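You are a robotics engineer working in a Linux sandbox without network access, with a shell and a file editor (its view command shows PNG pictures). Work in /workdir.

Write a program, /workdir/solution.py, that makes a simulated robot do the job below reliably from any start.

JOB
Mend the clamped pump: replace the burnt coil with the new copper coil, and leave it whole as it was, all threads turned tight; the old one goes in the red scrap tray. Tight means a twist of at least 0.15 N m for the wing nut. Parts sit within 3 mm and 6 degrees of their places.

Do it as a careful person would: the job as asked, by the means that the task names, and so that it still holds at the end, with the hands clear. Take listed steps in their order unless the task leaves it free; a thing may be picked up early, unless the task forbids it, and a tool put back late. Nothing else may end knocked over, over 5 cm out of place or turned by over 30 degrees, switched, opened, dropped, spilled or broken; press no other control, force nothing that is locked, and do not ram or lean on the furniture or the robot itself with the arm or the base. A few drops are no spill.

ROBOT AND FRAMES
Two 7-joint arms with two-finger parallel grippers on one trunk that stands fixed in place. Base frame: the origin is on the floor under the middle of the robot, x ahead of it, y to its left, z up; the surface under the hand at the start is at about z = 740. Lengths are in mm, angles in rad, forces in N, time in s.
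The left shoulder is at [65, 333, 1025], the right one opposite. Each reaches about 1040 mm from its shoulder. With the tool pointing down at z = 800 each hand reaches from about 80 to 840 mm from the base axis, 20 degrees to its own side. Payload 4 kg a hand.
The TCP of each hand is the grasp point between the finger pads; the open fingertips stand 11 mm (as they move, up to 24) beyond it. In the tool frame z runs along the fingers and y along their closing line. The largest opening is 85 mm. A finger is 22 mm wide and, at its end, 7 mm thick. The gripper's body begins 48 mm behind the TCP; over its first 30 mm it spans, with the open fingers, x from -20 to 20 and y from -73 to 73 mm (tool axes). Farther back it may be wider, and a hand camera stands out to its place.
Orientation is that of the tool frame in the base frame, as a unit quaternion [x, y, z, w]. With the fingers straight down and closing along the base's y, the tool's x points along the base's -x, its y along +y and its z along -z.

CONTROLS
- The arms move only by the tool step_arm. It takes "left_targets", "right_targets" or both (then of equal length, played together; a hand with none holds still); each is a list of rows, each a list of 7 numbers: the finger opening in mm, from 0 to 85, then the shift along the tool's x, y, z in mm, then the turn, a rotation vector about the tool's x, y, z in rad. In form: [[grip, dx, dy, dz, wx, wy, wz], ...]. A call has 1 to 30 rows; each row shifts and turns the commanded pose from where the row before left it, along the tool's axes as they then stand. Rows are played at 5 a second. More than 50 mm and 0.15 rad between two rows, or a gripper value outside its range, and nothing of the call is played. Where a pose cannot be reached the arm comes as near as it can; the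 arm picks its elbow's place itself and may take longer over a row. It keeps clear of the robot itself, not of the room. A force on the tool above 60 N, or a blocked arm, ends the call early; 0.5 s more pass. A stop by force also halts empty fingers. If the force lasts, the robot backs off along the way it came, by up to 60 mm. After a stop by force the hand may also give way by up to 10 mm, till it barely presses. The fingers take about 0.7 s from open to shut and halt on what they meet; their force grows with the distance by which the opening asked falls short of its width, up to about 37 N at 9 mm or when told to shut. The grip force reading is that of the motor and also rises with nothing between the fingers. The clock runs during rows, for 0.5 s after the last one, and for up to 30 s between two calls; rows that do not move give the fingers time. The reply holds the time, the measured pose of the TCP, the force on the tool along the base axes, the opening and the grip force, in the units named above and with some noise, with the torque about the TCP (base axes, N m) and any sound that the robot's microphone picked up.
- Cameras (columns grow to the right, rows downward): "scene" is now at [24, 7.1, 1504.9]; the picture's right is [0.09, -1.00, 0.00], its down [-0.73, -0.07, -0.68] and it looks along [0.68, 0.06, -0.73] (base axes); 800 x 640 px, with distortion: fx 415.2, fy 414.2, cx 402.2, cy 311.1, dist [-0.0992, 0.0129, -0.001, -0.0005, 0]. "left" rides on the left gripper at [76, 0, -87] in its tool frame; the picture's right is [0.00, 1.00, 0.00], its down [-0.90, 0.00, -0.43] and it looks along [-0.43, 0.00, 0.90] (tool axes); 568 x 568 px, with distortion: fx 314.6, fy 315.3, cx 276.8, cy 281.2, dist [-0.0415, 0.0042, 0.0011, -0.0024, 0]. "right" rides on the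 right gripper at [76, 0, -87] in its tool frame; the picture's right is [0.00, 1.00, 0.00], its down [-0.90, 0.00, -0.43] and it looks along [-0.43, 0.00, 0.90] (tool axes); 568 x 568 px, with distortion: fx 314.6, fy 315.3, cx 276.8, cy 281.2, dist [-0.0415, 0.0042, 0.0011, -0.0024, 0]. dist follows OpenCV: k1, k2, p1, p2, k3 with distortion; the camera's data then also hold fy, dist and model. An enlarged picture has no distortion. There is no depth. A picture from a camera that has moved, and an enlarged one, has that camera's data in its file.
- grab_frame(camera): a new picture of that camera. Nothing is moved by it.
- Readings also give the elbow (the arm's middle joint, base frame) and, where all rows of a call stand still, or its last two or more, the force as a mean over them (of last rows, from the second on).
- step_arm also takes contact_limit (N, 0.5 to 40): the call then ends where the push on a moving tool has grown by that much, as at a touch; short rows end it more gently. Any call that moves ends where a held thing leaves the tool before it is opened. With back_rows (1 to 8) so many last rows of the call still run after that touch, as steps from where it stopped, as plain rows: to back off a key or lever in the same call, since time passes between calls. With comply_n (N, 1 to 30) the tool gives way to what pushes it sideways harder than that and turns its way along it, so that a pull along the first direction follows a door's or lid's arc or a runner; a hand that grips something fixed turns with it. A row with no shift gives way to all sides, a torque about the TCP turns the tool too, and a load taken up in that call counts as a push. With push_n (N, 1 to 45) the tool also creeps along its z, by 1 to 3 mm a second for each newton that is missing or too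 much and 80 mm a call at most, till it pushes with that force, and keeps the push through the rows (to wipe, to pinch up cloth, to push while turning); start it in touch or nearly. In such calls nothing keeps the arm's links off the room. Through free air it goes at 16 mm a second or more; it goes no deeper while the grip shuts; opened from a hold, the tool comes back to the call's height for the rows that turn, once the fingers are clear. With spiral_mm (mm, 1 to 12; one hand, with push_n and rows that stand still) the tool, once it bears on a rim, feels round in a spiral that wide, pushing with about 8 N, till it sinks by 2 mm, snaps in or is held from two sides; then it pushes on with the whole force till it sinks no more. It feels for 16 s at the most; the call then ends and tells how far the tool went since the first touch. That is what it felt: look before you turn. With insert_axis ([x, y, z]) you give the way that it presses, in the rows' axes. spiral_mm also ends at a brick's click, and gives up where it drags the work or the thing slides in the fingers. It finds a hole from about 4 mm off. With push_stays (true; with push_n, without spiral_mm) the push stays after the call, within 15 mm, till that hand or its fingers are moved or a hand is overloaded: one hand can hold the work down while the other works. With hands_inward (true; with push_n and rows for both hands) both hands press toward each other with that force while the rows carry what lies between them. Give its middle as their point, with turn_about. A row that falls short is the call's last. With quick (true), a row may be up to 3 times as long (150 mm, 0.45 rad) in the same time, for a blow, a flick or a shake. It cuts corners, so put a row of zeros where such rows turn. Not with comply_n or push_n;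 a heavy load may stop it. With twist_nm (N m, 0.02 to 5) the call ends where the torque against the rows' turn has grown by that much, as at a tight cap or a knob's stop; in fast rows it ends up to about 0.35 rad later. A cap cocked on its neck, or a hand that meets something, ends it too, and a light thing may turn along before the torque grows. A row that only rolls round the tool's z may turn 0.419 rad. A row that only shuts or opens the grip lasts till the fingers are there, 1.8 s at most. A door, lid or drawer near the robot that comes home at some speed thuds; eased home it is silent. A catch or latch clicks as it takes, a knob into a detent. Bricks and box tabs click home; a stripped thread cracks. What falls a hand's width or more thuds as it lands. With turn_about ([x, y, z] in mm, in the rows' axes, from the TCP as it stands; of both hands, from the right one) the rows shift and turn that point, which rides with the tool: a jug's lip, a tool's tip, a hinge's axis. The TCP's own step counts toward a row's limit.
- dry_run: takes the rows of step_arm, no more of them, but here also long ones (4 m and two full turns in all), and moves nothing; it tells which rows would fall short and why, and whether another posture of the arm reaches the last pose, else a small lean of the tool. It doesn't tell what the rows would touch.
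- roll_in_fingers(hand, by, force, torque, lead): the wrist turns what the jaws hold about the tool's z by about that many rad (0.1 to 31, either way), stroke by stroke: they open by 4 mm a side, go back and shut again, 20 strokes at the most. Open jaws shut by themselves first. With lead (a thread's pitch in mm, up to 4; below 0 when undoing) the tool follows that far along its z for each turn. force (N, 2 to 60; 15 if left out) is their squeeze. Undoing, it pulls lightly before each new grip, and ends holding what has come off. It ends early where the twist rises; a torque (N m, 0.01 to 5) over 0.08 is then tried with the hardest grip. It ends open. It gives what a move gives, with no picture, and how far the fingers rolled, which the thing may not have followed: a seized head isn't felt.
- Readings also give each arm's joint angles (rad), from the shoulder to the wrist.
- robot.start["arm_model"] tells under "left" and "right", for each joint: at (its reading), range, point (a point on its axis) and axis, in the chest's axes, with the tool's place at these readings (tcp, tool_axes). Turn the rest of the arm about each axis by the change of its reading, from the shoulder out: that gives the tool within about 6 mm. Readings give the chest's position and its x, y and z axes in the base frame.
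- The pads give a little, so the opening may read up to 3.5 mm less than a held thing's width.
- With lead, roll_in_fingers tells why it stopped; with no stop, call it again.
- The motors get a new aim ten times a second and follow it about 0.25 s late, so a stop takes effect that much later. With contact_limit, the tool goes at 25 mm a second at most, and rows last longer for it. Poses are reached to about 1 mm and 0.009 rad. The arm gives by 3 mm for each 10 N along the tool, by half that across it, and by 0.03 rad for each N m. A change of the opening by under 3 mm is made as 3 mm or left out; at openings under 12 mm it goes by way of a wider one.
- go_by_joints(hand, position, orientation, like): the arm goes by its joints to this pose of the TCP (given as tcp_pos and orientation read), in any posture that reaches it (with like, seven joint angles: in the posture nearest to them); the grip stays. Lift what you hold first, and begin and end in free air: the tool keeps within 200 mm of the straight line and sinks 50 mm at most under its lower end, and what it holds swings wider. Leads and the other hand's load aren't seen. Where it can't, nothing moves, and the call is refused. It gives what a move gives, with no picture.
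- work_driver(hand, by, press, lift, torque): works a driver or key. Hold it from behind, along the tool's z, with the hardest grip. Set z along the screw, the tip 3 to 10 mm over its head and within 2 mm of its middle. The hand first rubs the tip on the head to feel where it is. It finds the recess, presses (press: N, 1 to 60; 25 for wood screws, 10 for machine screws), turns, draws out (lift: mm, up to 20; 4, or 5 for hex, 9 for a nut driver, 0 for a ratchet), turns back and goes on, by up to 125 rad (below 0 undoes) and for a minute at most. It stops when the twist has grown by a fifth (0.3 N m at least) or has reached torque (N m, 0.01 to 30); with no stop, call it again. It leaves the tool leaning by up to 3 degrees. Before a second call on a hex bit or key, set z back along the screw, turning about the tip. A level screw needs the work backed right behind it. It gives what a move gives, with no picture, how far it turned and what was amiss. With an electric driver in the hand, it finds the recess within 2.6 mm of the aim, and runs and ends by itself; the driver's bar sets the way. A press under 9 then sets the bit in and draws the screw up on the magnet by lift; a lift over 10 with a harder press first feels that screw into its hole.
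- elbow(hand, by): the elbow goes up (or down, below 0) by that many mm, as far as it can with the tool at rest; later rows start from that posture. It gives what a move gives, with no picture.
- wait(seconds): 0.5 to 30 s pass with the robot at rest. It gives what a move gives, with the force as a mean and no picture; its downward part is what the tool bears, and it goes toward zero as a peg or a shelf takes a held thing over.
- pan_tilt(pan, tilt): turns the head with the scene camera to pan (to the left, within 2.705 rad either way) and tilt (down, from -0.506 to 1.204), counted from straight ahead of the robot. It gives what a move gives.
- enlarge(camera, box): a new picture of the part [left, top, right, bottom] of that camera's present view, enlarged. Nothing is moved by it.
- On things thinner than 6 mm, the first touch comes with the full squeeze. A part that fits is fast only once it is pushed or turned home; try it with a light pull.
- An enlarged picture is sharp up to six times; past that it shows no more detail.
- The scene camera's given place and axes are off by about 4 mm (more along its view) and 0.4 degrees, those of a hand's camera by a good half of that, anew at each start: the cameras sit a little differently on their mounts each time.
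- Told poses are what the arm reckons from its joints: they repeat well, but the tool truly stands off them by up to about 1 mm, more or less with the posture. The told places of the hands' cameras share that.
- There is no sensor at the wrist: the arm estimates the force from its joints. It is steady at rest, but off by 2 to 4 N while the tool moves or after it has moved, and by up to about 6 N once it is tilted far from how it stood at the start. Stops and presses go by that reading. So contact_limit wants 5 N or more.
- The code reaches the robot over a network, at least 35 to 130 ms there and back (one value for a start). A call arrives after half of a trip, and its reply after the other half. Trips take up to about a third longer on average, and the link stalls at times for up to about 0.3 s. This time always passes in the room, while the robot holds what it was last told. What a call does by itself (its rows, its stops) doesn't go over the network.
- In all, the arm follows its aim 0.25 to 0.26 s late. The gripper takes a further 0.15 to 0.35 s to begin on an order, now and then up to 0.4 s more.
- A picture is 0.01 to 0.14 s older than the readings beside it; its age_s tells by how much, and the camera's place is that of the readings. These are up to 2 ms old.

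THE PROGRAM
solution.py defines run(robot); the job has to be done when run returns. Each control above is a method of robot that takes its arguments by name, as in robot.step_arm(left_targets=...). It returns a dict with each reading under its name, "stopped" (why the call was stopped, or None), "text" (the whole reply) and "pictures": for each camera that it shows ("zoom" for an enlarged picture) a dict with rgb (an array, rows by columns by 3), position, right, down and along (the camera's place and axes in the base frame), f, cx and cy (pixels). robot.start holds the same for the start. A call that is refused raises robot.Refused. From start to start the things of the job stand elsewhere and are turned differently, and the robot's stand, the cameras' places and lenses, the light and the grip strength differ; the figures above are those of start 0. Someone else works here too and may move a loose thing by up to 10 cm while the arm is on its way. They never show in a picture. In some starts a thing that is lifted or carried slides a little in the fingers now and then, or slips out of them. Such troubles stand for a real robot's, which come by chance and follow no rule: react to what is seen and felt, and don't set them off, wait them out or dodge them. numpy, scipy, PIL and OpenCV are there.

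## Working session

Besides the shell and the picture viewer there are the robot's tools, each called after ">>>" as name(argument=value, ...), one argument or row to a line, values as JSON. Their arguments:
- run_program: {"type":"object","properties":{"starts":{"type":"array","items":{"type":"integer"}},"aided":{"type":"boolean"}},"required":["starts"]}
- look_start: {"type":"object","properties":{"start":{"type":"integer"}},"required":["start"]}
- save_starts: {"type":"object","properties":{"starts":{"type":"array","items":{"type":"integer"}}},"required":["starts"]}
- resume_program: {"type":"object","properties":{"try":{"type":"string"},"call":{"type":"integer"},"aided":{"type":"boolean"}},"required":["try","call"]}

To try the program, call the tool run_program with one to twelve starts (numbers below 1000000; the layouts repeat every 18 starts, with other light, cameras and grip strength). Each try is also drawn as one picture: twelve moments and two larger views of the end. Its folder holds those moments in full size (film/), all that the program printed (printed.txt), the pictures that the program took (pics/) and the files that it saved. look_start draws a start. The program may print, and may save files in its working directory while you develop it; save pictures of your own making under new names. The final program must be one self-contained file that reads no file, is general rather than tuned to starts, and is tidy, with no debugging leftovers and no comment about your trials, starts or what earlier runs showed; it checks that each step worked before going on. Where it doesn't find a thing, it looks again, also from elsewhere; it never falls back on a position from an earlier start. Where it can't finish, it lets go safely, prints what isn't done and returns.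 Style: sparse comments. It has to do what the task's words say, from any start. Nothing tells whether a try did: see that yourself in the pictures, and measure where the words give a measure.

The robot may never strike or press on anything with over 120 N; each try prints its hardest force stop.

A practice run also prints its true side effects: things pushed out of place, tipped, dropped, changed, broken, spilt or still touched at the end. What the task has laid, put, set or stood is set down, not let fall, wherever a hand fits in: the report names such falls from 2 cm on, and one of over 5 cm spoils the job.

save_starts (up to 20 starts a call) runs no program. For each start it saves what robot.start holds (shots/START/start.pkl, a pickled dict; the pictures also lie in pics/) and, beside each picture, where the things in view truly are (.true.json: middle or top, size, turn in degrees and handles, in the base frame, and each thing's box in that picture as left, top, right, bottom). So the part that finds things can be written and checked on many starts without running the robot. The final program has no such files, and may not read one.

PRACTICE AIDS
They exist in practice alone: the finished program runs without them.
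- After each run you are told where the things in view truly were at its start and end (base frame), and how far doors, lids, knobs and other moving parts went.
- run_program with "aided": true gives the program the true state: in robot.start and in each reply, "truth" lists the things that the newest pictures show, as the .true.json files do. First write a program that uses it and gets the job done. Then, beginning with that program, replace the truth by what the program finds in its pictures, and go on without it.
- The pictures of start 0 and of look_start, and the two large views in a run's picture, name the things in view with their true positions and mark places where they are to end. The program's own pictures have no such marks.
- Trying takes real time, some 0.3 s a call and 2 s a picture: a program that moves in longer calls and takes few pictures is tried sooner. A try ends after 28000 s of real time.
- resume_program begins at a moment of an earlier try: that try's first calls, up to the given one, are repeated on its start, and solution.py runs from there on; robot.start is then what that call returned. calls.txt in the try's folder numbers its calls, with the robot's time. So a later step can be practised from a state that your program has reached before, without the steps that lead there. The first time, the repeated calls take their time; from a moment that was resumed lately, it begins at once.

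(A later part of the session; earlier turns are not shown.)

```bash
cd /workdir; cat src/2_vision.py
```

```text
# ------------------------------------------------------------------ vision

def chroma(rgb):
    """Redness, blueness and lightness of colours."""
    r, g, b = np.moveaxis(rgb.astype(np.float32) + 4, -1, 0)
    return np.log(r / g), np.log(b / g), g


def tinted(rgb, tint):
    redness, blueness, light = chroma(rgb)
    warmth = redness - blueness
    if tint == 'red':
        return (redness > 0.33) & (light > 20)
    if tint == 'blue':
        return (warmth < -0.06) & (redness < 0.02) & (blueness > 0)
    if tint == 'pale':
        return (np.abs(warmth) < 0.24) & (redness > -0.2) & (light > 55)
    return (light < 60) | ((light < 150) & (warmth < 0.24))


def white_balance(rgb):
    """The gains that make the lightest things in a picture grey."""
    pixels = cv2.blur(np.asarray(rgb), (3, 3)).reshape(-1, 3)
    pixels = pixels[pixels.max(1) < 250]
    white = np.median(pixels[pixels.min(1) >= np.percentile(pixels.min(1), 98)], 0)
    return np.clip(white[1] / white, 0.85, 1.2)


def camera_pose(picture):
    return frame(picture['position'], np.c_[picture['right'], picture['down'], picture['along']])


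class Shot:
    """An undistorted picture, its camera, and the known things that may hide others."""

    def __init__(self, picture, mount, gains=1.0, blockers=()):
        self.rgb = np.uint8(np.minimum(np.asarray(picture['rgb']) * gains, 255))
        self.f, self.centre = picture['f'], np.array([picture['cx'], picture['cy']])
        self.told = camera_pose(picture)
        self.pose = self.told @ mount
        self.blockers = list(blockers)
        self.size = np.array(self.rgb.shape[1::-1])
        self.tone = np.sqrt(self.rgb.astype(np.float32) * 255)
        self.smooth = cv2.GaussianBlur(self.tone, (0, 0), 1.0)

    @property
    def eye(self):
        return self.pose[:3, 3]

    def project(self, points):
        local = apply(inv(self.pose), points)
        return self.centre + self.f * local[..., :2] / np.maximum(local[..., 2:], 1)

    def rays(self, uv):
        return np.c_[(uv - self.centre) / self.f, np.ones(len(uv))] @ self.pose[:3, :3].T

    def inside(self, uv, border=3):
        return ((uv >= border) & (uv < self.size - border)).all(-1)

    def scale(self, point):
        """Pixels to the mm at a point."""
        return self.f / max((point - self.eye) @ self.pose[:3, 2], 10)

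    def sample(self, image, uv):
        uv = uv.astype(np.float32)
        return cv2.remap(image, uv[..., 0], uv[..., 1], cv2.INTER_LINEAR, borderMode=cv2.BORDER_REPLICATE)

    def blocked(self, points, others=()):
        hidden = np.zeros(len(points), bool)
        for shape, pose in [*self.blockers, *others]:
            back = inv(pose)
            hidden |= shape.hides(apply(back, points), apply(back, self.eye))
        return hidden

    def outline(self, shape, pose, others=(), most=1500):
        """The visible edge points of a thing, their pixels and the edges' normals there."""
        i = shape.facing(apply(inv(pose), self.eye), most)
        points, tangents = apply(pose, shape.points[i]), shape.tangents[i] @ pose[:3, :3].T
        uv = self.project(points)
        along = self.project(points + 0.1 * tangents) - uv
        clear = ~self.blocked(points, others)
        keep = clear & self.inside(uv) & (norm(along, axis=1) > 0.02 * self.scale(apply(pose, shape.middle)))
        keep &= clear.sum() > 0.3 * len(clear)  # a sliver would fit anywhere
        return points[keep], uv[keep], unit(along[keep])[:, ::-1] * [1, -1]

    def edges_near(self, uv, normals, reach):
        """How far along each normal an edge lies, and how clear it is (0 to 1)."""
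        steps = np.arange(-np.ceil(reach) - 1, np.ceil(reach) + 1.1, 0.5)
        line = uv[:, None] + steps[:, None] * normals[:, None]
        tangents = normals[:, None, ::-1] * [1, -1]
        left, mid, right = (self.sample(self.smooth, line + a * tangents) for a in (-1.5, 0, 1.5))
        profile = (left + mid + right) / 3
        across = norm(profile[:, 2:] - profile[:, :-2], axis=2)
        lengthwise = norm(right - left, axis=2)[:, 2:-2] / 3
        inner, steps = across[:, 1:-1], steps[2:-2]
        peak = (inner >= across[:, 2:]) & (inner > across[:, :-2]) & (inner > 2 * lengthwise) & (inner > 2.5)
        merit = peak * np.minimum(inner, 20) * np.exp(-(1.3 * steps / reach) ** 2)
        i, j = np.arange(len(uv)), merit.argmax(1)
        a, b, c = across[i, j], across[i, j + 1], across[i, j + 2]
        offset = steps[j] + np.clip(0.25 * (a - c) / np.minimum(a - 2 * b + c, -1e-6), -0.5, 0.5)
        return offset, peak[i, j] * np.minimum(b / 10, 1)

    def edge_maps(self, shrink):
        """How much each pixel of a shrunk copy looks like an edge, for eight directions."""
        small = cv2.resize(self.tone, None, fx=shrink, fy=shrink, interpolation=cv2.INTER_AREA)
        small = cv2.GaussianBlur(small, (0, 0), 0.7)
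        gx, gy = (cv2.Sobel(small, cv2.CV_32F, a, 1 - a) / 8 for a in (1, 0))
        total = (gx * gx + gy * gy).sum(2) + 1e-6
        maps = []
        for angle in np.arange(8) * PI / 8:
            energy = ((np.cos(angle) * gx + np.sin(angle) * gy) ** 2).sum(2).astype(np.float32)
            response = energy / (energy + 25) * (energy / total) ** 4
            response = (response + cv2.dilate(response, np.ones((3, 3)))) / 2
            maps.append(np.pad(response - 0.6 * cv2.GaussianBlur(response, (0, 0), 6), 1))
        return np.array(maps)

    def tint_share(self, shape, pose, others=()):
        """The share of a thing's visible surface that has the colour it should."""
        middle = apply(pose, shape.middle)
        uv = self.project(middle) + grid(1, 0.06)[:, :2] * shape.radius * self.scale(middle)
        uv = uv[self.inside(uv)]
        if not len(uv):
            return 0.0
        rays, back = self.rays(uv), inv(pose)
        t = shape.entry(apply(back, self.eye)[None], rays @ back[:3, :3].T, 0.6)
        hit = np.flatnonzero(np.isfinite(t.min(0)))
        hit = hit[~self.blocked(self.eye + rays[hit] * t.min(0)[hit, None], others)]
        tints = np.array([s.tint or '' for s in shape.solids])[t.argmin(0)[hit]]
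        rgb = self.rgb[uv[hit, 1].astype(int), uv[hit, 0].astype(int)]
        good = sum(tinted(rgb[tints == name], name).sum() for name in set(tints) - {''})
        return good / (np.sum(tints != '') + 3)


def scan(shot, shape, poses, shifts, step, others=(), keep=4):
    """The best few of all the poses at all the shifts, judged by the picture's edges."""
    shrink = min(1.0, 1.6 / (step * shot.scale(apply(poses[0], shape.middle))))
    maps = shot.edge_maps(shrink)
    rows, cols = maps.shape[1:]
    moves = (shifts @ shot.pose[:3, :3]).astype(np.float32)
    found = []
    for pose in poses:
        points, _, normals = shot.outline(shape, pose, others, 320)
        if len(points) < 12:
            continue
        way = np.round(np.arctan2(normals[:, 1], normals[:, 0]) * 8 / PI).astype(int) % 8
        x, y, z = (apply(inv(shot.pose), points).astype(np.float32)[:, None] + moves).transpose(2, 0, 1)
        u, v = (np.clip(a / z * (shot.f * shrink) + np.float32((c + 0.5) * shrink + 1), 0, top - 1).astype(np.int32)
                for a, c, top in ((x, shot.centre[0], cols), (y, shot.centre[1], rows)))
        score = maps[way[:, None], v, u].sum(0) / (len(points) + 20)
        found.append((score.max(), frame(shifts[score.argmax()]) @ pose))
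    best = []
    for _, pose in sorted(found, key=rank, reverse=True):
        probe = shape.points[:30]
        if all(norm(apply(pose, probe) - apply(other, probe), axis=1).mean() > 1.5 * step for other in best):
            best.append(pose)
            if len(best) == keep:
                break
    return best


def pull(shot, shape, pose, reach, others=()):
    """Edge points, their misfit in pixels, its weight, and its change with a shift of the point."""
    points, uv, normals = shot.outline(shape, pose, others)
    if not len(points):
        return points, np.zeros(0), np.zeros(0), points
    reach = max(2.0, reach * shot.scale(apply(pose, shape.middle)))
    offset, clarity = shot.edges_near(uv, normals, reach)
    x, y, z = apply(inv(shot.pose), points).T
    slope = np.c_[normals, -(normals[:, 0] * x + normals[:, 1] * y) / z] * (shot.f / z)[:, None]
    return points, offset, clarity / (1 + (2.5 * offset / reach) ** 2) / 9, slope @ shot.pose[:3, :3].T


def refine(shot, shape, pose, play, reach, others=(), axes=np.eye(3)):
    """Fit a pose to the edges; play is how freely it may shift and turn along the axes."""
    spread = np.kron(np.eye(2), axes) * np.asarray(play, float)
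    start, centre, state = pose, apply(pose, shape.middle), np.zeros(6)
    for share in (1, 0.8, 0.6, 0.4, 0.3, 0.2):
        points, offset, weight, slope = pull(shot, shape, pose, reach * share, others)
        rate = np.c_[slope, np.cross(points - apply(pose, shape.middle), slope)] @ spread
        state += np.linalg.solve(rate.T @ (rate * weight[:, None]) + np.eye(6), rate.T @ (weight * offset) - state)
        pose = nudged(start, *np.split(spread @ state, 2), centre)
    return pose


def agreement(shot, shape, pose, others=()):
    """The share of a thing's edges that the picture shows where the pose puts them."""
    _, uv, normals = shot.outline(shape, pose, others)
    if not len(uv):
        return 0.0
    near = max(1.2, 0.35 * shot.scale(apply(pose, shape.middle)))
    offset, clarity = shot.edges_near(uv, normals, 1.5 * near)
    return np.sum(np.minimum(2 * clarity, 1) * (np.abs(offset) < near)) / (len(uv) + 20)


def match(shot, shape, poses, shifts, step, play, others=(), axes=np.eye(3), keep=4):
    """The merit and the pose of the best fit of a thing near the poses, of which the first is the likeliest."""
    best = (0.0, poses[0])
    for pose in [poses[0], *scan(shot, shape, poses, shifts, step, others, keep)]:
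        pose = refine(shot, shape, pose, play, 1.5 * step, others, axes)
        merit = agreement(shot, shape, pose, others) * min(1.0, 0.3 + 1.4 * shot.tint_share(shape, pose, others))
        if merit > best[0]:
            best = (merit, pose)
    return best


def calibrate(shots, shape, pose):
    """Fit a hand camera's mount and a thing's pose to several shots of the thing."""
    spread = np.r_[2.5, 2.5, 3.5, [0.005] * 3, 8, 8, 3, 0.0005, 0.0005, 0.03, [0.4] * 3 * len(shots)]
    state, start, mount = np.zeros(len(spread)), pose, np.eye(4)
    for reach in (5, 4, 3, 3, 2.5, 2, 1.5, 1.5, 1, 1, 0.7, 0.5, 0.4):
        stiffness, force = np.eye(len(state)), -state
        for k, shot in enumerate(shots):
            points, offset, weight, slope = pull(shot, shape, pose, reach)
            rate = np.zeros((len(points), len(state)))
            rate[:, :3] = -slope @ shot.pose[:3, :3]
            rate[:, 3:6] = -np.cross(points - shot.eye, slope) @ shot.pose[:3, :3]
            rate[:, 6:12] = np.c_[slope, np.cross(points - pose[:3, 3], slope)]
            rate[:, 12 + 3 * k:15 + 3 * k] = -slope
            rate *= spread
            stiffness = stiffness + rate.T @ (rate * weight[:, None])
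            force = force + rate.T @ (weight * offset)
        state = state + np.linalg.solve(stiffness, force)
        value = np.split(state * spread, len(state) // 3)
        mount, pose = frame(value[0], turn(value[1])), nudged(start, value[2], value[3], start[:3, 3])
        for shot, sag in zip(shots, value[4:]):
            shot.pose = frame(sag) @ shot.told @ mount
    return mount, pose


class Plan:
    """A picture redrawn as a view of the bench from above."""

    CELL = 2.5
    POINTS = np.stack(np.meshgrid(np.arange(150, 950, CELL), np.arange(-650, 750, CELL), indexing='ij'), -1)

    def __init__(self, shot, height):
        uv = shot.project(np.dstack([self.POINTS, np.full(self.POINTS.shape[:2], height)]))
        self.shown = shot.inside(uv)
        self.rgb = shot.sample(cv2.GaussianBlur(shot.rgb, (0, 0), 0.8), uv)

    @classmethod
    def cells(cls, points):
        """The rows and columns in which points lie."""
        index = np.round((points[..., :2] - cls.POINTS[0, 0]) / cls.CELL).astype(int)
        return tuple(np.clip(index, 0, np.array(cls.POINTS.shape[:2]) - 1).T)

    def patches(self, mask, size, least):
        """The middles of the places where the mask is dense, the densest first."""
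        cells = max(3, int(size / self.CELL) | 1)
        density = cv2.GaussianBlur((mask & self.shown).astype(np.float32), (0, 0), cells / 3)
        peaks = (density >= cv2.dilate(density, np.ones((cells, cells)))) & (density > least)
        places = []
        for place in self.POINTS[peaks][np.argsort(-density[peaks])]:
            if all(norm(place - other) > size / 2 for other in places):
                places.append(place)
        return places

    def bare(self, around):
        """Where nothing but the bench top shows."""
        redness, blueness, light = chroma(cv2.GaussianBlur(self.rgb, (0, 0), 1.0))
        near = self.shown & (norm(self.POINTS - around[:2], axis=2) < 350) & (redness > 0.05)
        plain = self.shown & (light > 0.45 * np.median(light[near]))
        for channel, slack in ((redness, 0.09), (blueness, 0.11)):
            plain &= np.abs(channel - np.median(channel[near])) < slack
        shade = np.log(light)
        return plain & (np.abs(shade - cv2.GaussianBlur(shade, (0, 0), 3.0)) < 0.06)


class Camera:
    """One of the robot's cameras; its mount is the error of the place that it is told to have."""

    def __init__(self, robot, name):
        picture = robot.start['pictures'][name]
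        self.robot, self.name = robot, name
        self.f, self.centre = picture['f'], np.array([picture['cx'], picture['cy']])
        self.size = np.array(np.shape(picture['rgb'])[1::-1])
        self.pose, self.mount, self.gains = camera_pose(picture), np.eye(4), white_balance(picture['rgb'])

    def shot(self, point=None, radius=None, blockers=()):
        """The whole view, or the part of it around a point."""
        corner, size = np.zeros(2), self.size
        if point is not None:
            local = apply(inv(self.pose @ self.mount), point)
            scale = self.f / max(local[2], 30)
            size = np.full(2, np.clip(2 * radius * scale, self.size.min() / 6, self.size.min()))
            corner = np.clip(self.centre + scale * local[:2] - size / 2, 0, self.size - size)
        reply = self.robot.enlarge(camera=self.name, box=[int(v) for v in (*corner, *(corner + size))])
        shot = Shot(reply['pictures']['zoom'], self.mount, self.gains, blockers)
        self.pose = shot.told
        return shot
```

```bash
cd /workdir; cat src/3_arm.py
```

```text
# -------------------------------------------------------------------- arms

UPPER_ARM, FOREARM, WRIST, REACH = 420.8, 314.3, 309.5, 730.0
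HAND_CAMERA = frame((76, 0, -87), np.c_[Y, (-0.902, 0, -0.431), (-0.431, 0, 0.902)])
STILL = [np.zeros(6)]


class Failure(Exception):
    """The job can't go on."""


class Mishap(Exception):
    """A step went wrong in a way that another attempt may mend."""


class Arm:
    def __init__(self, robot, side):
        self.robot, self.side, self.sign = robot, side, 1 if side == 'left' else -1
        base = robot.start['arm_model'][side]['point'][0]
        self.shoulder = np.array(robot.start['chest position']) + [base[0], base[1], 0]
        self.camera, self.calibrated = Camera(robot, side), False
        self.opening, self.load, self.resting = 85.0, None, False
        self.read(robot.start)

    def read(self, reply):
        axes = Rotation.from_quat(reply[self.side + '_orientation']).as_matrix()
        self.pose = frame(reply[self.side + '_tcp_pos'], axes)
        self.camera.pose = self.pose @ HAND_CAMERA
        self.width, self.moment = reply[self.side + '_grip_width'], np.array(reply[self.side + '_moment'])
        self.joints = np.array(reply[self.side + '_joint angles'])
        if self.load:
            self.load.pose = self.pose @ self.load.in_hand
            if self.width < 0.5 * self.load.grip.width:
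                part, self.load = self.load, None
                part.place = None
                raise Mishap(f'the {part.name} slipped out of the fingers')

    def body(self):
        return hand_shape(round(min(self.width, 85)), False), self.pose

    def wrist(self, pose):
        return pose[:3, 3] - WRIST * pose[:3, 2] - self.shoulder

    def bearing(self, pose):
        return np.arctan2(*self.wrist(pose)[1::-1])

    def posture(self, pose):
        """The joint angles for a pose with the elbow up, or None where there are none."""
        wrist, bearing, tool = self.wrist(pose), self.bearing(pose), pose[:3, 2]
        span = norm(wrist)
        if not 290 < span < REACH:
            return None
        bend = np.arccos((span ** 2 - UPPER_ARM ** 2 - FOREARM ** 2) / (2 * UPPER_ARM * FOREARM))
        lift = np.arccos(wrist[2] / span) - np.arctan2(FOREARM * np.sin(bend), UPPER_ARM + FOREARM * np.cos(bend))
        ahead, hinge = np.array([[np.cos(bearing), np.sin(bearing), 0], [-np.sin(bearing), np.cos(bearing), 0]])
        forearm = ahead * np.sin(lift + bend) + Z * np.cos(lift + bend)
        pivot = unit(np.cross(forearm, tool))
        swivel, nod = angle_about(forearm, hinge, pivot), np.arccos(forearm @ tool)
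        roll = angle_about(tool, pivot, -pose[:3, 1])
        if abs(swivel) > 1.7 or not 0.3 < nod < 1.97 or abs(roll) > 2.85:
            return None
        return np.array([-self.sign * bearing, lift, 0, bend, self.sign * swivel, nod, self.sign * roll])

    def within_reach(self, pose):
        """The pose, drawn level toward the shoulder as far as it has to be."""
        wrist = self.wrist(pose)
        excess = norm(wrist[:2]) - np.sqrt(max((REACH - 2) ** 2 - wrist[2] ** 2, 0))
        return frame(-max(excess, 0) * unit(wrist * [1, 1, 0])) @ pose

    def toward(self, pose, vector):
        """The pose shifted by as much of the vector as stays within reach."""
        for share in np.linspace(1, 0, 41):
            if norm(self.wrist(pose) + share * vector) < REACH:
                break
        return frame(share * vector) @ pose

    def play(self, rows, **options):
        """Play rows of shifts and turns; tells why they were cut short, if they were."""
        for i in range(0, len(rows), 30):
            targets = [[float(v) for v in (self.opening, *row)] for row in rows[i:i + 30]]
            reply = self.robot.step_arm(**{self.side + '_targets': targets}, **options)
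            self.read(reply)
            if reply['stopped']:
                return reply['stopped']
        return None

    def rows_to(self, target, step):
        """A straight way to a pose, turning round the way that the wrist allows."""
        axes, shift = self.pose[:3, :3], target[:3, 3] - self.pose[:3, 3]
        normal = np.cross(axes[:, 2], target[:3, 2])
        swing = unit(normal) * np.arctan2(norm(normal), axes[:, 2] @ target[:3, 2])
        roll = angle_about(target[:3, 2], turn(swing) @ axes[:, 0], target[:3, 0])
        joints = self.posture(target)
        if joints is not None:
            wanted = self.sign * (joints[6] - self.joints[6]) + self.bearing(self.pose) - self.bearing(target)
            roll = wanted + wrap(roll - wanted)
        count = int(max(1, np.ceil(norm(shift) / step), np.ceil((norm(swing) + abs(roll)) / 0.145)))
        way = [turn(swing * t) @ axes @ turn(Z * roll * t) for t in np.linspace(0, 1, count + 1)]
        return [np.r_[a.T @ shift / count, rotvec(a.T @ b)] for a, b in zip(way, way[1:])]

    def rows_by(self, vector, step):
        count = int(max(1, np.ceil(norm(vector) / step)))
        return [np.r_[vector @ self.pose[:3, :3] / count, 0, 0, 0]] * count

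    @staticmethod
    def rows_round(angle, step=0.4):
        count = int(max(1, np.ceil(abs(angle) / step)))
        return [np.r_[0, 0, 0, 0, 0, angle / count]] * count

    def error(self, target):
        """How far the tool is from a pose, counting a turn by what it does to a held part."""
        return norm(target[:3, 3] - self.pose[:3, 3]) + 30 * norm(rotvec(inv(self.pose) @ target))

    def move(self, target, step=40.0, **options):
        self.resting = False
        if self.play(self.rows_to(target, step), **options):
            raise Mishap(f'the {self.side} hand met something on its way')

    def settle(self, target, tolerance=0.7, **options):
        for _ in range(4):
            if self.error(target) > tolerance:
                self.move(target, 10.0, **options)
        if self.error(target) > 5:
            raise Mishap(f'the {self.side} hand fell short of its aim')

    def open_to(self, opening):
        if opening != self.opening:
            self.opening, self.load = opening, None
            self.play(STILL)

    def back_off(self):
        self.move(self.toward(self.pose, -70 * self.pose[:3, 2]), 15.0)

    def jump(self, target):
        """Go by the joints, high in free air, so that the elbow ends up."""
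        joints = self.posture(target)
        self.resting = False
        self.read(self.robot.go_by_joints(
            hand=self.side, position=target[:3, 3].tolist(), like=None if joints is None else joints.tolist(),
            orientation=Rotation.from_matrix(target[:3, :3]).as_quat().tolist()))

    def facing(self, point, roll):
        """The upright tool pose at a point with the wrist rolled so far from its middle."""
        return frame(point, downward(self.bearing(frame(point, downward(0))) + PI - roll))
```

```bash
cd /workdir; sed -n 1,420p src/4_job.py
```

```text
# ------------------------------------------------------------------- parts

BENCH_LEVEL = 740.0
THREAD_PITCH, THREAD_TURNS, WING = 1.0, 6.1, 3.2
STROKE_END, TIGHT = 1.7, 0.15
SEEN, CLEARLY_SEEN, SURELY_SEEN, ATTEMPTS = 0.4, 0.53, 0.62, 16
ON_BENCH, ASKEW = (4, 4, 0.2, 0.002, 0.002, 0.1), (3, 3, 1, 0.05, 0.05, 0.08)
ALONG_X, ALONG_Y, ALL_ROUND = (PI / 2, -PI / 2), (0.0, PI), tuple(np.arange(16) * PI / 8)


class Grip:
    """A way to hold a part: the pads meet its axis at a height, and their tips reach on by depth."""

    def __init__(self, width, opening, height, depth, axes):
        self.width, self.opening, self.point = width, opening, Z * height
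        self.pose = frame(self.point - axes[:, 2] * (fingertip(width) - depth), axes)


class Kind:
    """What is known of a sort of part.

    Its holds are the width, height and yaws at which the fingers can shut on it, and its grips
    the usual ones of those. Its sides are the lean and roll, in degrees, of the ways it may lie.
    """

    def __init__(self, shape, tint, grips=(), holds=(), sides=(), symmetric=True, body=None):
        self.shape, self.tint, self.grips, self.holds = shape, tint, grips, holds
        self.sides = [turn(X * tilt) @ turn(Z * roll) for tilt, roll in np.radians(sides)]
        self.symmetric, self.body = symmetric, body or shape


def coil_kind(shape, tint):
    holds = [(38, 19, ALONG_X), (34, 19, ALONG_Y)]
    grips = [Grip(width, width + 18, height, 5, downward(yaw, pitch))
             for width, height, yaws in holds for yaw in yaws for pitch in fan(0.4, 0.2)]
    return Kind(shape, tint, grips, holds, [(90, 0), (90, 90)])


KINDS = {
    'coil': coil_kind(COIL, 'red'),
    'burnt': coil_kind(BURNT_COIL, 'dark'),
    'tray': Kind(TRAY, 'red', body=TRAY_WALLS),
    'nut': Kind(
        NUT, 'pale', [Grip(WING, 18, 14, 2.8, downward(yaw)) for yaw in ALONG_Y],
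        [(WING, 15, ALONG_Y), (30.3, 13, ALONG_X), (13.4, 4.5, ALONG_Y)],
        [(90, 0), (90, 17), (90, -17), (105, 0), (120, 0), (68, 38), (68, -38), (46, 90), (180, 0)]),
    'cover': Kind(
        COVER, 'pale', [Grip(28, 50, 34, 8, downward(yaw)) for yaw in ALONG_X + ALONG_Y],
        [(28, 32, ALL_ROUND), (56, 11, ALL_ROUND)],
        [(28, 52), (28, 128), (132, 39), (132, 141), (180, 0)]
        + [(tilt, roll) for tilt in (90, 120) for roll in range(-120, -59, 15)], symmetric=False),
    'housing': Kind(
        HOUSING, 'dark', [Grip(56, 75, 27, 9, downward(yaw)) for yaw in ALONG_X],
        [(56, 29, ALL_ROUND), (26.4, 11, ALL_ROUND)],
        [(26, 0), (180, 0)] + [(tilt, roll) for tilt in (58, 90, 147) for roll in (75, 90, 105)]),
    'bridge': Kind(
        BRIDGE, 'blue', [Grip(34, 56, 4.5, 3, downward(yaw)) for yaw in ALONG_X], [(34, 4.5, ALONG_X)], [(35, 90)]),
}


class Part:
    """A loose thing.

    Its seat is in the pump's frame, and entry is how far above that it first meets the pump.
    Its place is 'seat', 'pump' (on it, but not seated), 'bench', 'tray', 'hand' or None (lost).
    """

    def __init__(self, name, kind, seat=None, entry=0.0):
        self.name, self.kind, self.shape = name, KINDS[kind], KINDS[kind].shape
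        self.seat, self.entry = frame(seat or (0, 0, 0)), entry
        self.place = 'seat' if seat else None
        self.pose = self.in_hand = self.grip = None
        self.unscrewed, self.slack = 0.0, False

    @property
    def middle(self):
        return apply(self.pose, self.shape.middle)

    def bottom(self, pose):
        return apply(pose, self.kind.body.points)[:, 2].min()

    def found_at(self, pose, place):
        """Of two poses that look alike, the one that is turned less from the last is taken."""
        poses = [pose @ frame(axes=turn(Z * angle)) for angle in (ALONG_Y if self.kind.symmetric else [0])]
        last = pose if self.pose is None else self.pose
        self.pose, self.place = min(poses, key=lambda other: norm(rotvec(inv(last) @ other))), place

    def clears(self, grip):
        """Whether the fingers, open and shut, keep clear of the part and of what it lies on."""
        points, floor = apply(inv(grip.pose), self.shape.points), self.bottom(self.pose) - 0.7
        return all(apply(self.pose @ grip.pose, hand.points)[:, 2].min() > floor and hand.gap(points) > 0
                   for hand in (hand_shape(round(grip.width + 2), False), hand_shape(grip.opening, False)))

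    def makeshift_grips(self):
        """Grips at any slant, for a part that lies on its side or far away."""
        grips = []
        for width, height, yaws in self.kind.holds:
            for yaw in yaws:
                tool = self.pose[:3, :3] @ downward(yaw)
                for pitch in wrap(fan(0.75, 0.25) - slant(tool)):
                    if abs(tool[2, 1]) < 0.6 and -0.8 < pitch < 3:
                        options = (Grip(width, round(width + 16), height, depth, downward(yaw, pitch))
                                   for depth in (10, 6, 3.5, 2))
                        grips += itertools.islice(filter(self.clears, options), 1)
        return grips

    def stance(self, in_hand):
        """How the part stands when it is let go: it leans where the hand can't lie flat enough."""
        angle = slant(inv(in_hand))
        excess = angle - np.clip(angle, -0.6, np.clip(angle - 0.3, 0.6, 1.15))
        pose = frame(axes=turn(-excess * in_hand[1, :3]))
        return raised(pose, -self.bottom(pose))

    def held_well(self):
        slide = self.grip.pose @ self.in_hand
        return norm(apply(slide, self.grip.point) - self.grip.point) < 9 and norm(rotvec(slide)) < 0.2


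# --------------------------------------------------------------------- job

class Job:
    def __init__(self, robot):
        self.robot, self.troubles = robot, (Failure, Mishap, robot.Refused)
        self.arms = [Arm(robot, 'left'), Arm(robot, 'right')]
        self.scene = Camera(robot, 'scene')
        self.nuts = [Part(f'{name} wing nut', 'nut', (0, STUD_Y * s, 118), 9) for name, s in (('right', -1), ('left', 1))]
        self.cover = Part('cover', 'cover', (0, 0, 112), 15)
        self.housing = Part('rotor housing', 'housing', (0, 0, 73), 31)
        self.bridge = Part('terminal bridge', 'bridge', (0, 0, 62), 28)
        self.burnt = Part('burnt coil', 'burnt', (0, -LEG_Y, 24), 66)
        self.sound = Part('sound coil', 'coil', (0, LEG_Y, 24))
        self.new = Part('new coil', 'coil', entry=66)
        self.tray = Part('scrap tray', 'tray')
        self.parts = [*self.nuts, self.cover, self.housing, self.bridge, self.burnt, self.sound, self.new, self.tray]
        self.pump = self.bare = self.clutter = None
        self.level = BENCH_LEVEL
        self.assemblies = {}

    # ---- what is where

    def assembly(self, without=None):
        """The stand with the parts that sit on it, as one shape; the nuts are left out."""
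        seated = [p for p in self.parts if p.place == 'seat' and p is not without and p not in self.nuts]
        key = tuple((p.name, p.seat[1, 3]) for p in seated)
        if key not in self.assemblies:
            self.assemblies[key] = joined([(STAND, np.eye(4))] + [(p.shape, p.seat) for p in seated])
        return self.assemblies[key]

    def loose(self, without=None):
        return [(p.kind.body, p.pose) for p in self.parts if p is not without and p.pose is not None
                and p.place is not None and (p.place != 'seat' or p in self.nuts)]

    def others(self, part=None):
        return self.loose(part) + ([] if self.pump is None else [(self.assembly(part), self.pump)])

    def set_pump(self, pose):
        self.pump = pose
        for part in self.parts:
            if part.place == 'seat':
                part.pose = raised(pose @ part.seat, THREAD_PITCH * part.unscrewed)

    def over_pump(self, pose):
        return (np.abs(apply(inv(self.pump), pose[:3, 3])[:2]) < (55, 85)).all()

    def in_tray(self, pose):
        return self.tray.place is not None and (np.abs(apply(inv(self.tray.pose), pose[:3, 3])[:2]) < (60, 45)).all()

    def standing(self, part, pose):
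        """The pose let down on the bench, the tray's floor or the pump's plate."""
        floor = 0 if part is self.tray else TRAY_FLOOR * self.in_tray(pose) + PLATE * self.over_pump(pose)
        return raised(pose, self.level + floor - part.bottom(pose))

    def shot(self, arm, point=None, radius=None):
        return arm.camera.shot(point, radius, [arm.body()])

    # ---- seeing

    def candidates(self, wide, part, tried):
        """Where a picture has a part's colour; new things on what was bare bench come first."""
        around = (self.pump if part.pose is None else part.pose)[:2, 3]
        height, radius = self.level + max(part.shape.middle[2], PLATE + 1), part.shape.radius
        plan = Plan(wide, height)
        mask = tinted(plan.rgb, part.kind.tint) & plan.shown & (norm(Plan.POINTS - around, axis=2) < 480)
        for shift in grid(3, 4):
            points = np.c_[Plan.POINTS[mask], np.full(mask.sum(), height)] + shift
            mask[mask] = ~wide.blocked(points, self.others(part))

        def doubt(place):
            return (norm(place - around) + 250 * (not self.bare[Plan.cells(place)])
                    + 200 * sum(norm(place - old) < radius for old in tried))

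        return [np.r_[place, height] for place in sorted(plan.patches(mask, 1.2 * radius, 0.08), key=doubt)[:7]]

    def hunt(self, camera, blockers, part, tried):
        """Look closely at the likely places of a part; gives the merit and the pose of the best fit."""
        radius, step = part.shape.radius, max(1.5, part.shape.radius / 20)
        turns = np.arange(0, PI if part.kind.symmetric else 2 * PI, 2 * step / radius)
        stances = [(ON_BENCH, [np.eye(3)])] + [(ASKEW, part.kind.sides)] * bool(part.kind.sides and part.pose is not None)
        best = (0.0, None)
        for point in self.candidates(camera.shot(blockers=blockers), part, tried):
            tried.append(point[:2])
            shot = camera.shot(point, 1.6 * radius + 25, blockers)
            for play, sides in stances:
                angles = turns if play is ON_BENCH else np.arange(0, 2 * PI, turns[1])
                poses = [self.standing(part, frame(point, turn(Z * angle) @ side) @ frame(-part.shape.middle))
                         for angle in angles for side in sides]
                if best[0] < 0.72:
                    fit = match(shot, part.shape, poses, grid(0.5 * radius + 15, step), step, play, self.others(part), keep=8)
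                    best = max(best, fit, key=rank)
            if best[0] > SURELY_SEEN:
                break
        return best

    def hunt_on_pump(self, arm, part):
        """Look for a part on or over its seat, where it may sit askew."""
        seat = self.pump @ part.seat
        self.travel(arm, arm.within_reach(arm.facing(apply(self.pump, 210 * Z), 1.5 * arm.sign)))
        self.refit_pump(arm)
        shot = self.shot(arm, apply(seat, part.shape.middle + Z * part.entry / 2), part.shape.radius + part.entry / 2 + 15)
        turns = np.arange(0, PI, 0.15) if part in self.nuts else fan(0.2, 0.07)
        poses = [nudged(spun(seat, angle), 0, tilt, apply(seat, part.shape.middle))
                 for tilt in grid(0.2, 0.1) for angle in turns]
        shifts = np.concatenate([grid(8, 2) + Z * height for height in np.arange(-2, part.entry + 5, 2)])
        return match(shot, part.shape, poses, shifts, 2.0, ASKEW, self.others(part), keep=12)

    def search(self, part):
        """Find a part that isn't where it was thought to be, from one place after another."""
        around = self.pump if part.pose is None else part.pose
        offsets = [(0, 0), (-110, 0), (90, 0), (0, 200), (0, -200), (-200, 250), (-200, -250), (100, 160), (100, -160)]
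        part.place, best, tried = None, (0.46, None, None), []
        for i, offset in enumerate(offsets[2 * (part.pose is None):]):
            point = np.r_[around[:2, 3] + offset, self.level + 250]
            arm = min(self.arms, key=lambda a: norm(point - a.shoulder) + 200 * a.resting - 1e4 * bool(a.load))
            self.bring(arm)
            if not arm.load:
                arm.open_to(85.0)
            if i == 0 and part.pose is not None and apart(around, self.pump @ part.seat) < 50:
                best = max(best, (*self.hunt_on_pump(arm, part), 'pump'), key=rank)
            if best[0] < SURELY_SEEN:
                self.travel(arm, arm.within_reach(arm.facing(point, (0, 1.3, -1.3)[i % 3])))
                best = max(best, (*self.hunt(arm.camera, [arm.body()], part, tried), 'bench'), key=rank)
            if best[0] > SURELY_SEEN:
                break
        if best[1] is None:
            raise Failure(f'the {part.name} is nowhere to be seen')
        part.found_at(*best[1:])
        if part not in self.nuts and self.seated(part):
            part.place = 'seat'

    def seated(self, part):
        offset = inv(self.pump @ part.seat) @ part.pose
        yaw = wrap(2 * heading(offset)) / 2 if part is self.new else heading(offset)
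        return norm(offset[:3, 3]) < 2.5 and lean(offset) < 0.05 and abs(yaw) < 0.1

    def find_pump(self):
        shape = self.assembly()
        plan = Plan(self.scene.shot(), self.level + 10)
        for place in sorted(plan.patches(tinted(plan.rgb, 'blue'), 130, 0.08), key=lambda p: norm(p - (600, 0)))[:10]:
            shot = self.scene.shot(np.r_[place, self.level + 60], 170)
            poses = [frame((*place, self.level), turn(Z * angle)) for angle in np.arange(0, 2 * PI, PI / 30)]
            merit, pose = match(shot, shape, poses, grid(65, 3.5), 3.5, (5, 5, 2, 0.003, 0.003, 0.1), keep=6)
            if merit > SEEN:
                return pose
        return None

    def survey(self):
        for arm in self.arms:
            self.rest(arm)
        pan, tilt = self.robot.start['head pan, tilt']
        for swing in (0, 0.5, -0.5, 1.0, -1.0):
            if swing:
                self.robot.pan_tilt(pan=pan + swing, tilt=tilt)
            pose = self.find_pump()
            if pose is not None:
                break
        else:
            raise Failure('the pump is nowhere to be seen')
        self.set_pump(pose)
        wide = self.scene.shot()
        plan = Plan(wide, self.level)
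        self.bare = cv2.medianBlur(plan.bare(self.pump[:3, 3] - 150 * X).astype(np.uint8), 3)
        for part in (self.tray, self.new):
            merit, pose = self.hunt(self.scene, [], part, [])
            if merit > 0.47:
                part.found_at(pose, 'bench')
        self.clutter = (self.bare == 0) & plan.shown & (norm(Plan.POINTS - self.pump[:2, 3], axis=2) < 550)
        points = np.c_[Plan.POINTS[self.clutter], np.full(self.clutter.sum(), self.level)]
        self.clutter[self.clutter] = ~wide.blocked(points, self.others())
        for part in (self.tray, self.new):
            if part.place is None:
                self.search(part)

    def calibrate(self, arm):
        """Learn how the hand's camera sits from views of the pump from all sides."""
        arm.open_to(85.0)
        shape, shots = self.assembly(), []
        middle = apply(self.pump, 85 * Z)
        for roll, pitch in ((1.8, 0), (0, 0), (-1.8, 0), (-2.2, -0.5)):
            tool = arm.facing(middle, roll * arm.sign) @ frame(axes=turn(Y * pitch))
            camera = tool @ HAND_CAMERA
            tool = frame(middle - 250 * camera[:3, 2] - camera[:3, 3]) @ tool
            self.travel(arm, arm.within_reach(raised(tool, max(0, self.headroom(arm, tool)))))
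            arm.play(STILL)
            shots.append(self.shot(arm, middle, 125))
            poses = [spun(self.pump, angle) for angle in (0, -0.05, 0.05)]
            merit, pose = match(shots[-1], shape, poses, grid(16, 2), 2, (4, 4, 3, 0.003, 0.003, 0.05), self.loose())
            if merit < 0.8 * SEEN:
                raise Mishap('the pump does not show as it should')
            self.set_pump(pose)
        for shot in shots:
            shot.blockers += self.loose()
        arm.camera.mount, pose = calibrate(shots, shape, self.pump)
        self.set_pump(frame(pose[:3, 3], turn(Z * heading(pose))))
        self.level, arm.calibrated = pose[2, 3], True

    def refit_pump(self, arm, without=None):
        """The arm's error changes with its posture, so the pump is measured anew before work on it."""
        shot = self.shot(arm, apply(self.pump, 60 * Z), 115)
        shape = self.assembly(without)
        others = self.loose() + ([(without.shape, without.pose)] if without and without.place == 'seat' else [])
        pose = refine(shot, shape, self.pump, (1.5, 1.5, 0.05, 0, 0, 0.003), 2.5, others)
        if agreement(shot, shape, pose, others) > SEEN:
            self.set_pump(frame(np.r_[pose[:2, 3], self.level], pose[:3, :3]))

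    def look(self, arm, part):
        """Measure a part from where the hand is; False where it isn't there."""
        turns, shifts, play = fan(0.3, 0.075), grid(15, 1.5), ON_BENCH
        if part.place == 'seat':
            self.refit_pump(arm, part)
            turns, shifts, play = [0], grid(3, 1), (1, 1, 0.5, 0.01, 0.01, 0.03)
            if part in self.nuts:
                turns, shifts, play = np.arange(0, PI, 0.08), grid(1, 1), (0.5, 0.5, 0.5, 0.005, 0.005, 0.1)
        elif part.place == 'pump':
            turns, shifts, play = [0], grid(4, 1), ASKEW
        else:
            part.pose, play = self.standing(part, part.pose), ON_BENCH if lean(part.pose) < 0.05 else ASKEW
        shot = self.shot(arm, part.middle, part.shape.radius + 18)
        merit, pose = match(shot, part.shape, [spun(part.pose, angle) for angle in turns], shifts,
                            1.0 if part.place in ('seat', 'pump') else 1.5, play, self.others(part))
        if merit > SEEN:
            part.pose = pose
        return merit > SEEN

    def look_at_load(self, arm):
        """Measure how the part lies in the fingers, where it may have slid or turned; True if it shows clearly."""
        part, axes = arm.load, arm.pose[:3, :3]
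        if part in self.nuts:  # the pads hide it
            return True
        gripped = arm.pose @ inv(part.grip.pose)
        shot = self.shot(arm, apply(gripped, part.shape.middle) + 8 * axes[:, 2], part.shape.radius + 18)
        shifts = grid(21, 1.5, axes[:, 0], axes[:, 2]) + 10 * axes[:, 2]
        twists = fan(0.25, 0.05) if part in (self.cover, self.housing) else [0]
        best = (SEEN, None)
        for spins in ([(0, a, b) for a in fan(0.25, 0.06) for b in twists], np.outer(fan(1.6, 0.06), Y)):
            poses = [nudged(gripped, 0, axes @ spin, apply(gripped, part.grip.point)) for spin in spins]
            fit = match(shot, part.shape, poses, shifts, 1.5, (1, 0.4, 1, 0.01, 0.03, 0.03), (), axes, keep=10)
            best = max(best, fit, key=rank)
            if best[0] > CLEARLY_SEEN:
                break
        if best[1] is not None:
            part.pose, part.in_hand = best[1], inv(arm.pose) @ best[1]
        return best[0] > CLEARLY_SEEN

    # ---- getting about

    def headroom(self, arm, tool):
        """How far a tool pose has to be raised for the hand and its load to pass over the pump."""
        lowest = apply(tool, hand_shape(round(min(arm.width, 85))).points)[:, 2].min()
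        if arm.load:
            lowest = min(lowest, apply(tool @ arm.load.in_hand, arm.load.shape.points)[:, 2].min())
        return self.level + (self.assembly().points[:, 2].max() if self.pump is not None else 200) + 12 - lowest

    def travel(self, arm, target):
        """Go to a pose by a way that leads over all things on the bench, with room for a load to slide."""
        way = [target]
        if apart(arm.pose, target) + 80 * norm(rotvec(inv(arm.pose) @ target)) > 15:
            up, down = (Z * max(0, self.headroom(arm, pose) + 18 * bool(arm.load)) for pose in (arm.pose, target))
            way = [arm.toward(arm.pose, up), arm.within_reach(frame(up) @ arm.pose),
                   arm.within_reach(frame(down) @ target), arm.toward(target, down), target]
        for pose in way:
            if arm.error(pose) > 4:
                low = self.headroom(arm, pose) > 1 and pose[2, 3] < arm.pose[2, 3]
                arm.move(pose, 15.0 if low else 25.0 if arm.load else 40.0)
        arm.settle(target, 3.0)

    def rise(self, arm):
        if self.pump is not None:
            lift = max(0, self.headroom(arm, arm.pose))
            self.travel(arm, arm.toward(arm.pose, Z * lift))
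            self.travel(arm, arm.within_reach(raised(arm.pose, max(0, self.headroom(arm, arm.pose)) + 70)))

    def rest(self, arm):
        if not arm.resting:
            self.rise(arm)
            arm.jump(arm.facing(np.array([270, 520 * arm.sign, self.level + 340]), 0.0))
            arm.resting = True

    def bring(self, arm):
        """Make an arm ready for work, with the other one out of its way."""
        for other in self.arms:
            if other is not arm:
                self.rest(other)
        if not arm.load and (arm.resting or abs(arm.joints[2]) > 0.7):
            self.rise(arm)
            arm.jump(arm.facing(np.r_[self.pump[:2, 3] - (150, -60 * arm.sign), self.level + 290], 0.0))
        if not arm.calibrated:
            self.calibrate(arm)

    # ---- planning

    def spots(self, part):
        """Costs and poses of free places on the bench, if it can be off the ways of other loads."""
        radius, hub = part.shape.radius, self.pump[:2, 3]
        far = norm(Plan.POINTS - hub, axis=2)
        clear = cv2.distanceTransform(np.uint8(~self.clutter), cv2.DIST_L2, 5) * Plan.CELL
        cost = far / 100 + np.maximum(0, 120 - clear) / 40 + np.maximum(0, Plan.POINTS[..., 0] - hub[0] + 40) / 40
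        free = (cv2.distanceTransform(self.bare, cv2.DIST_L2, 5) * Plan.CELL > radius + 30) & (far > 150 + radius)
        free &= far < 450
```

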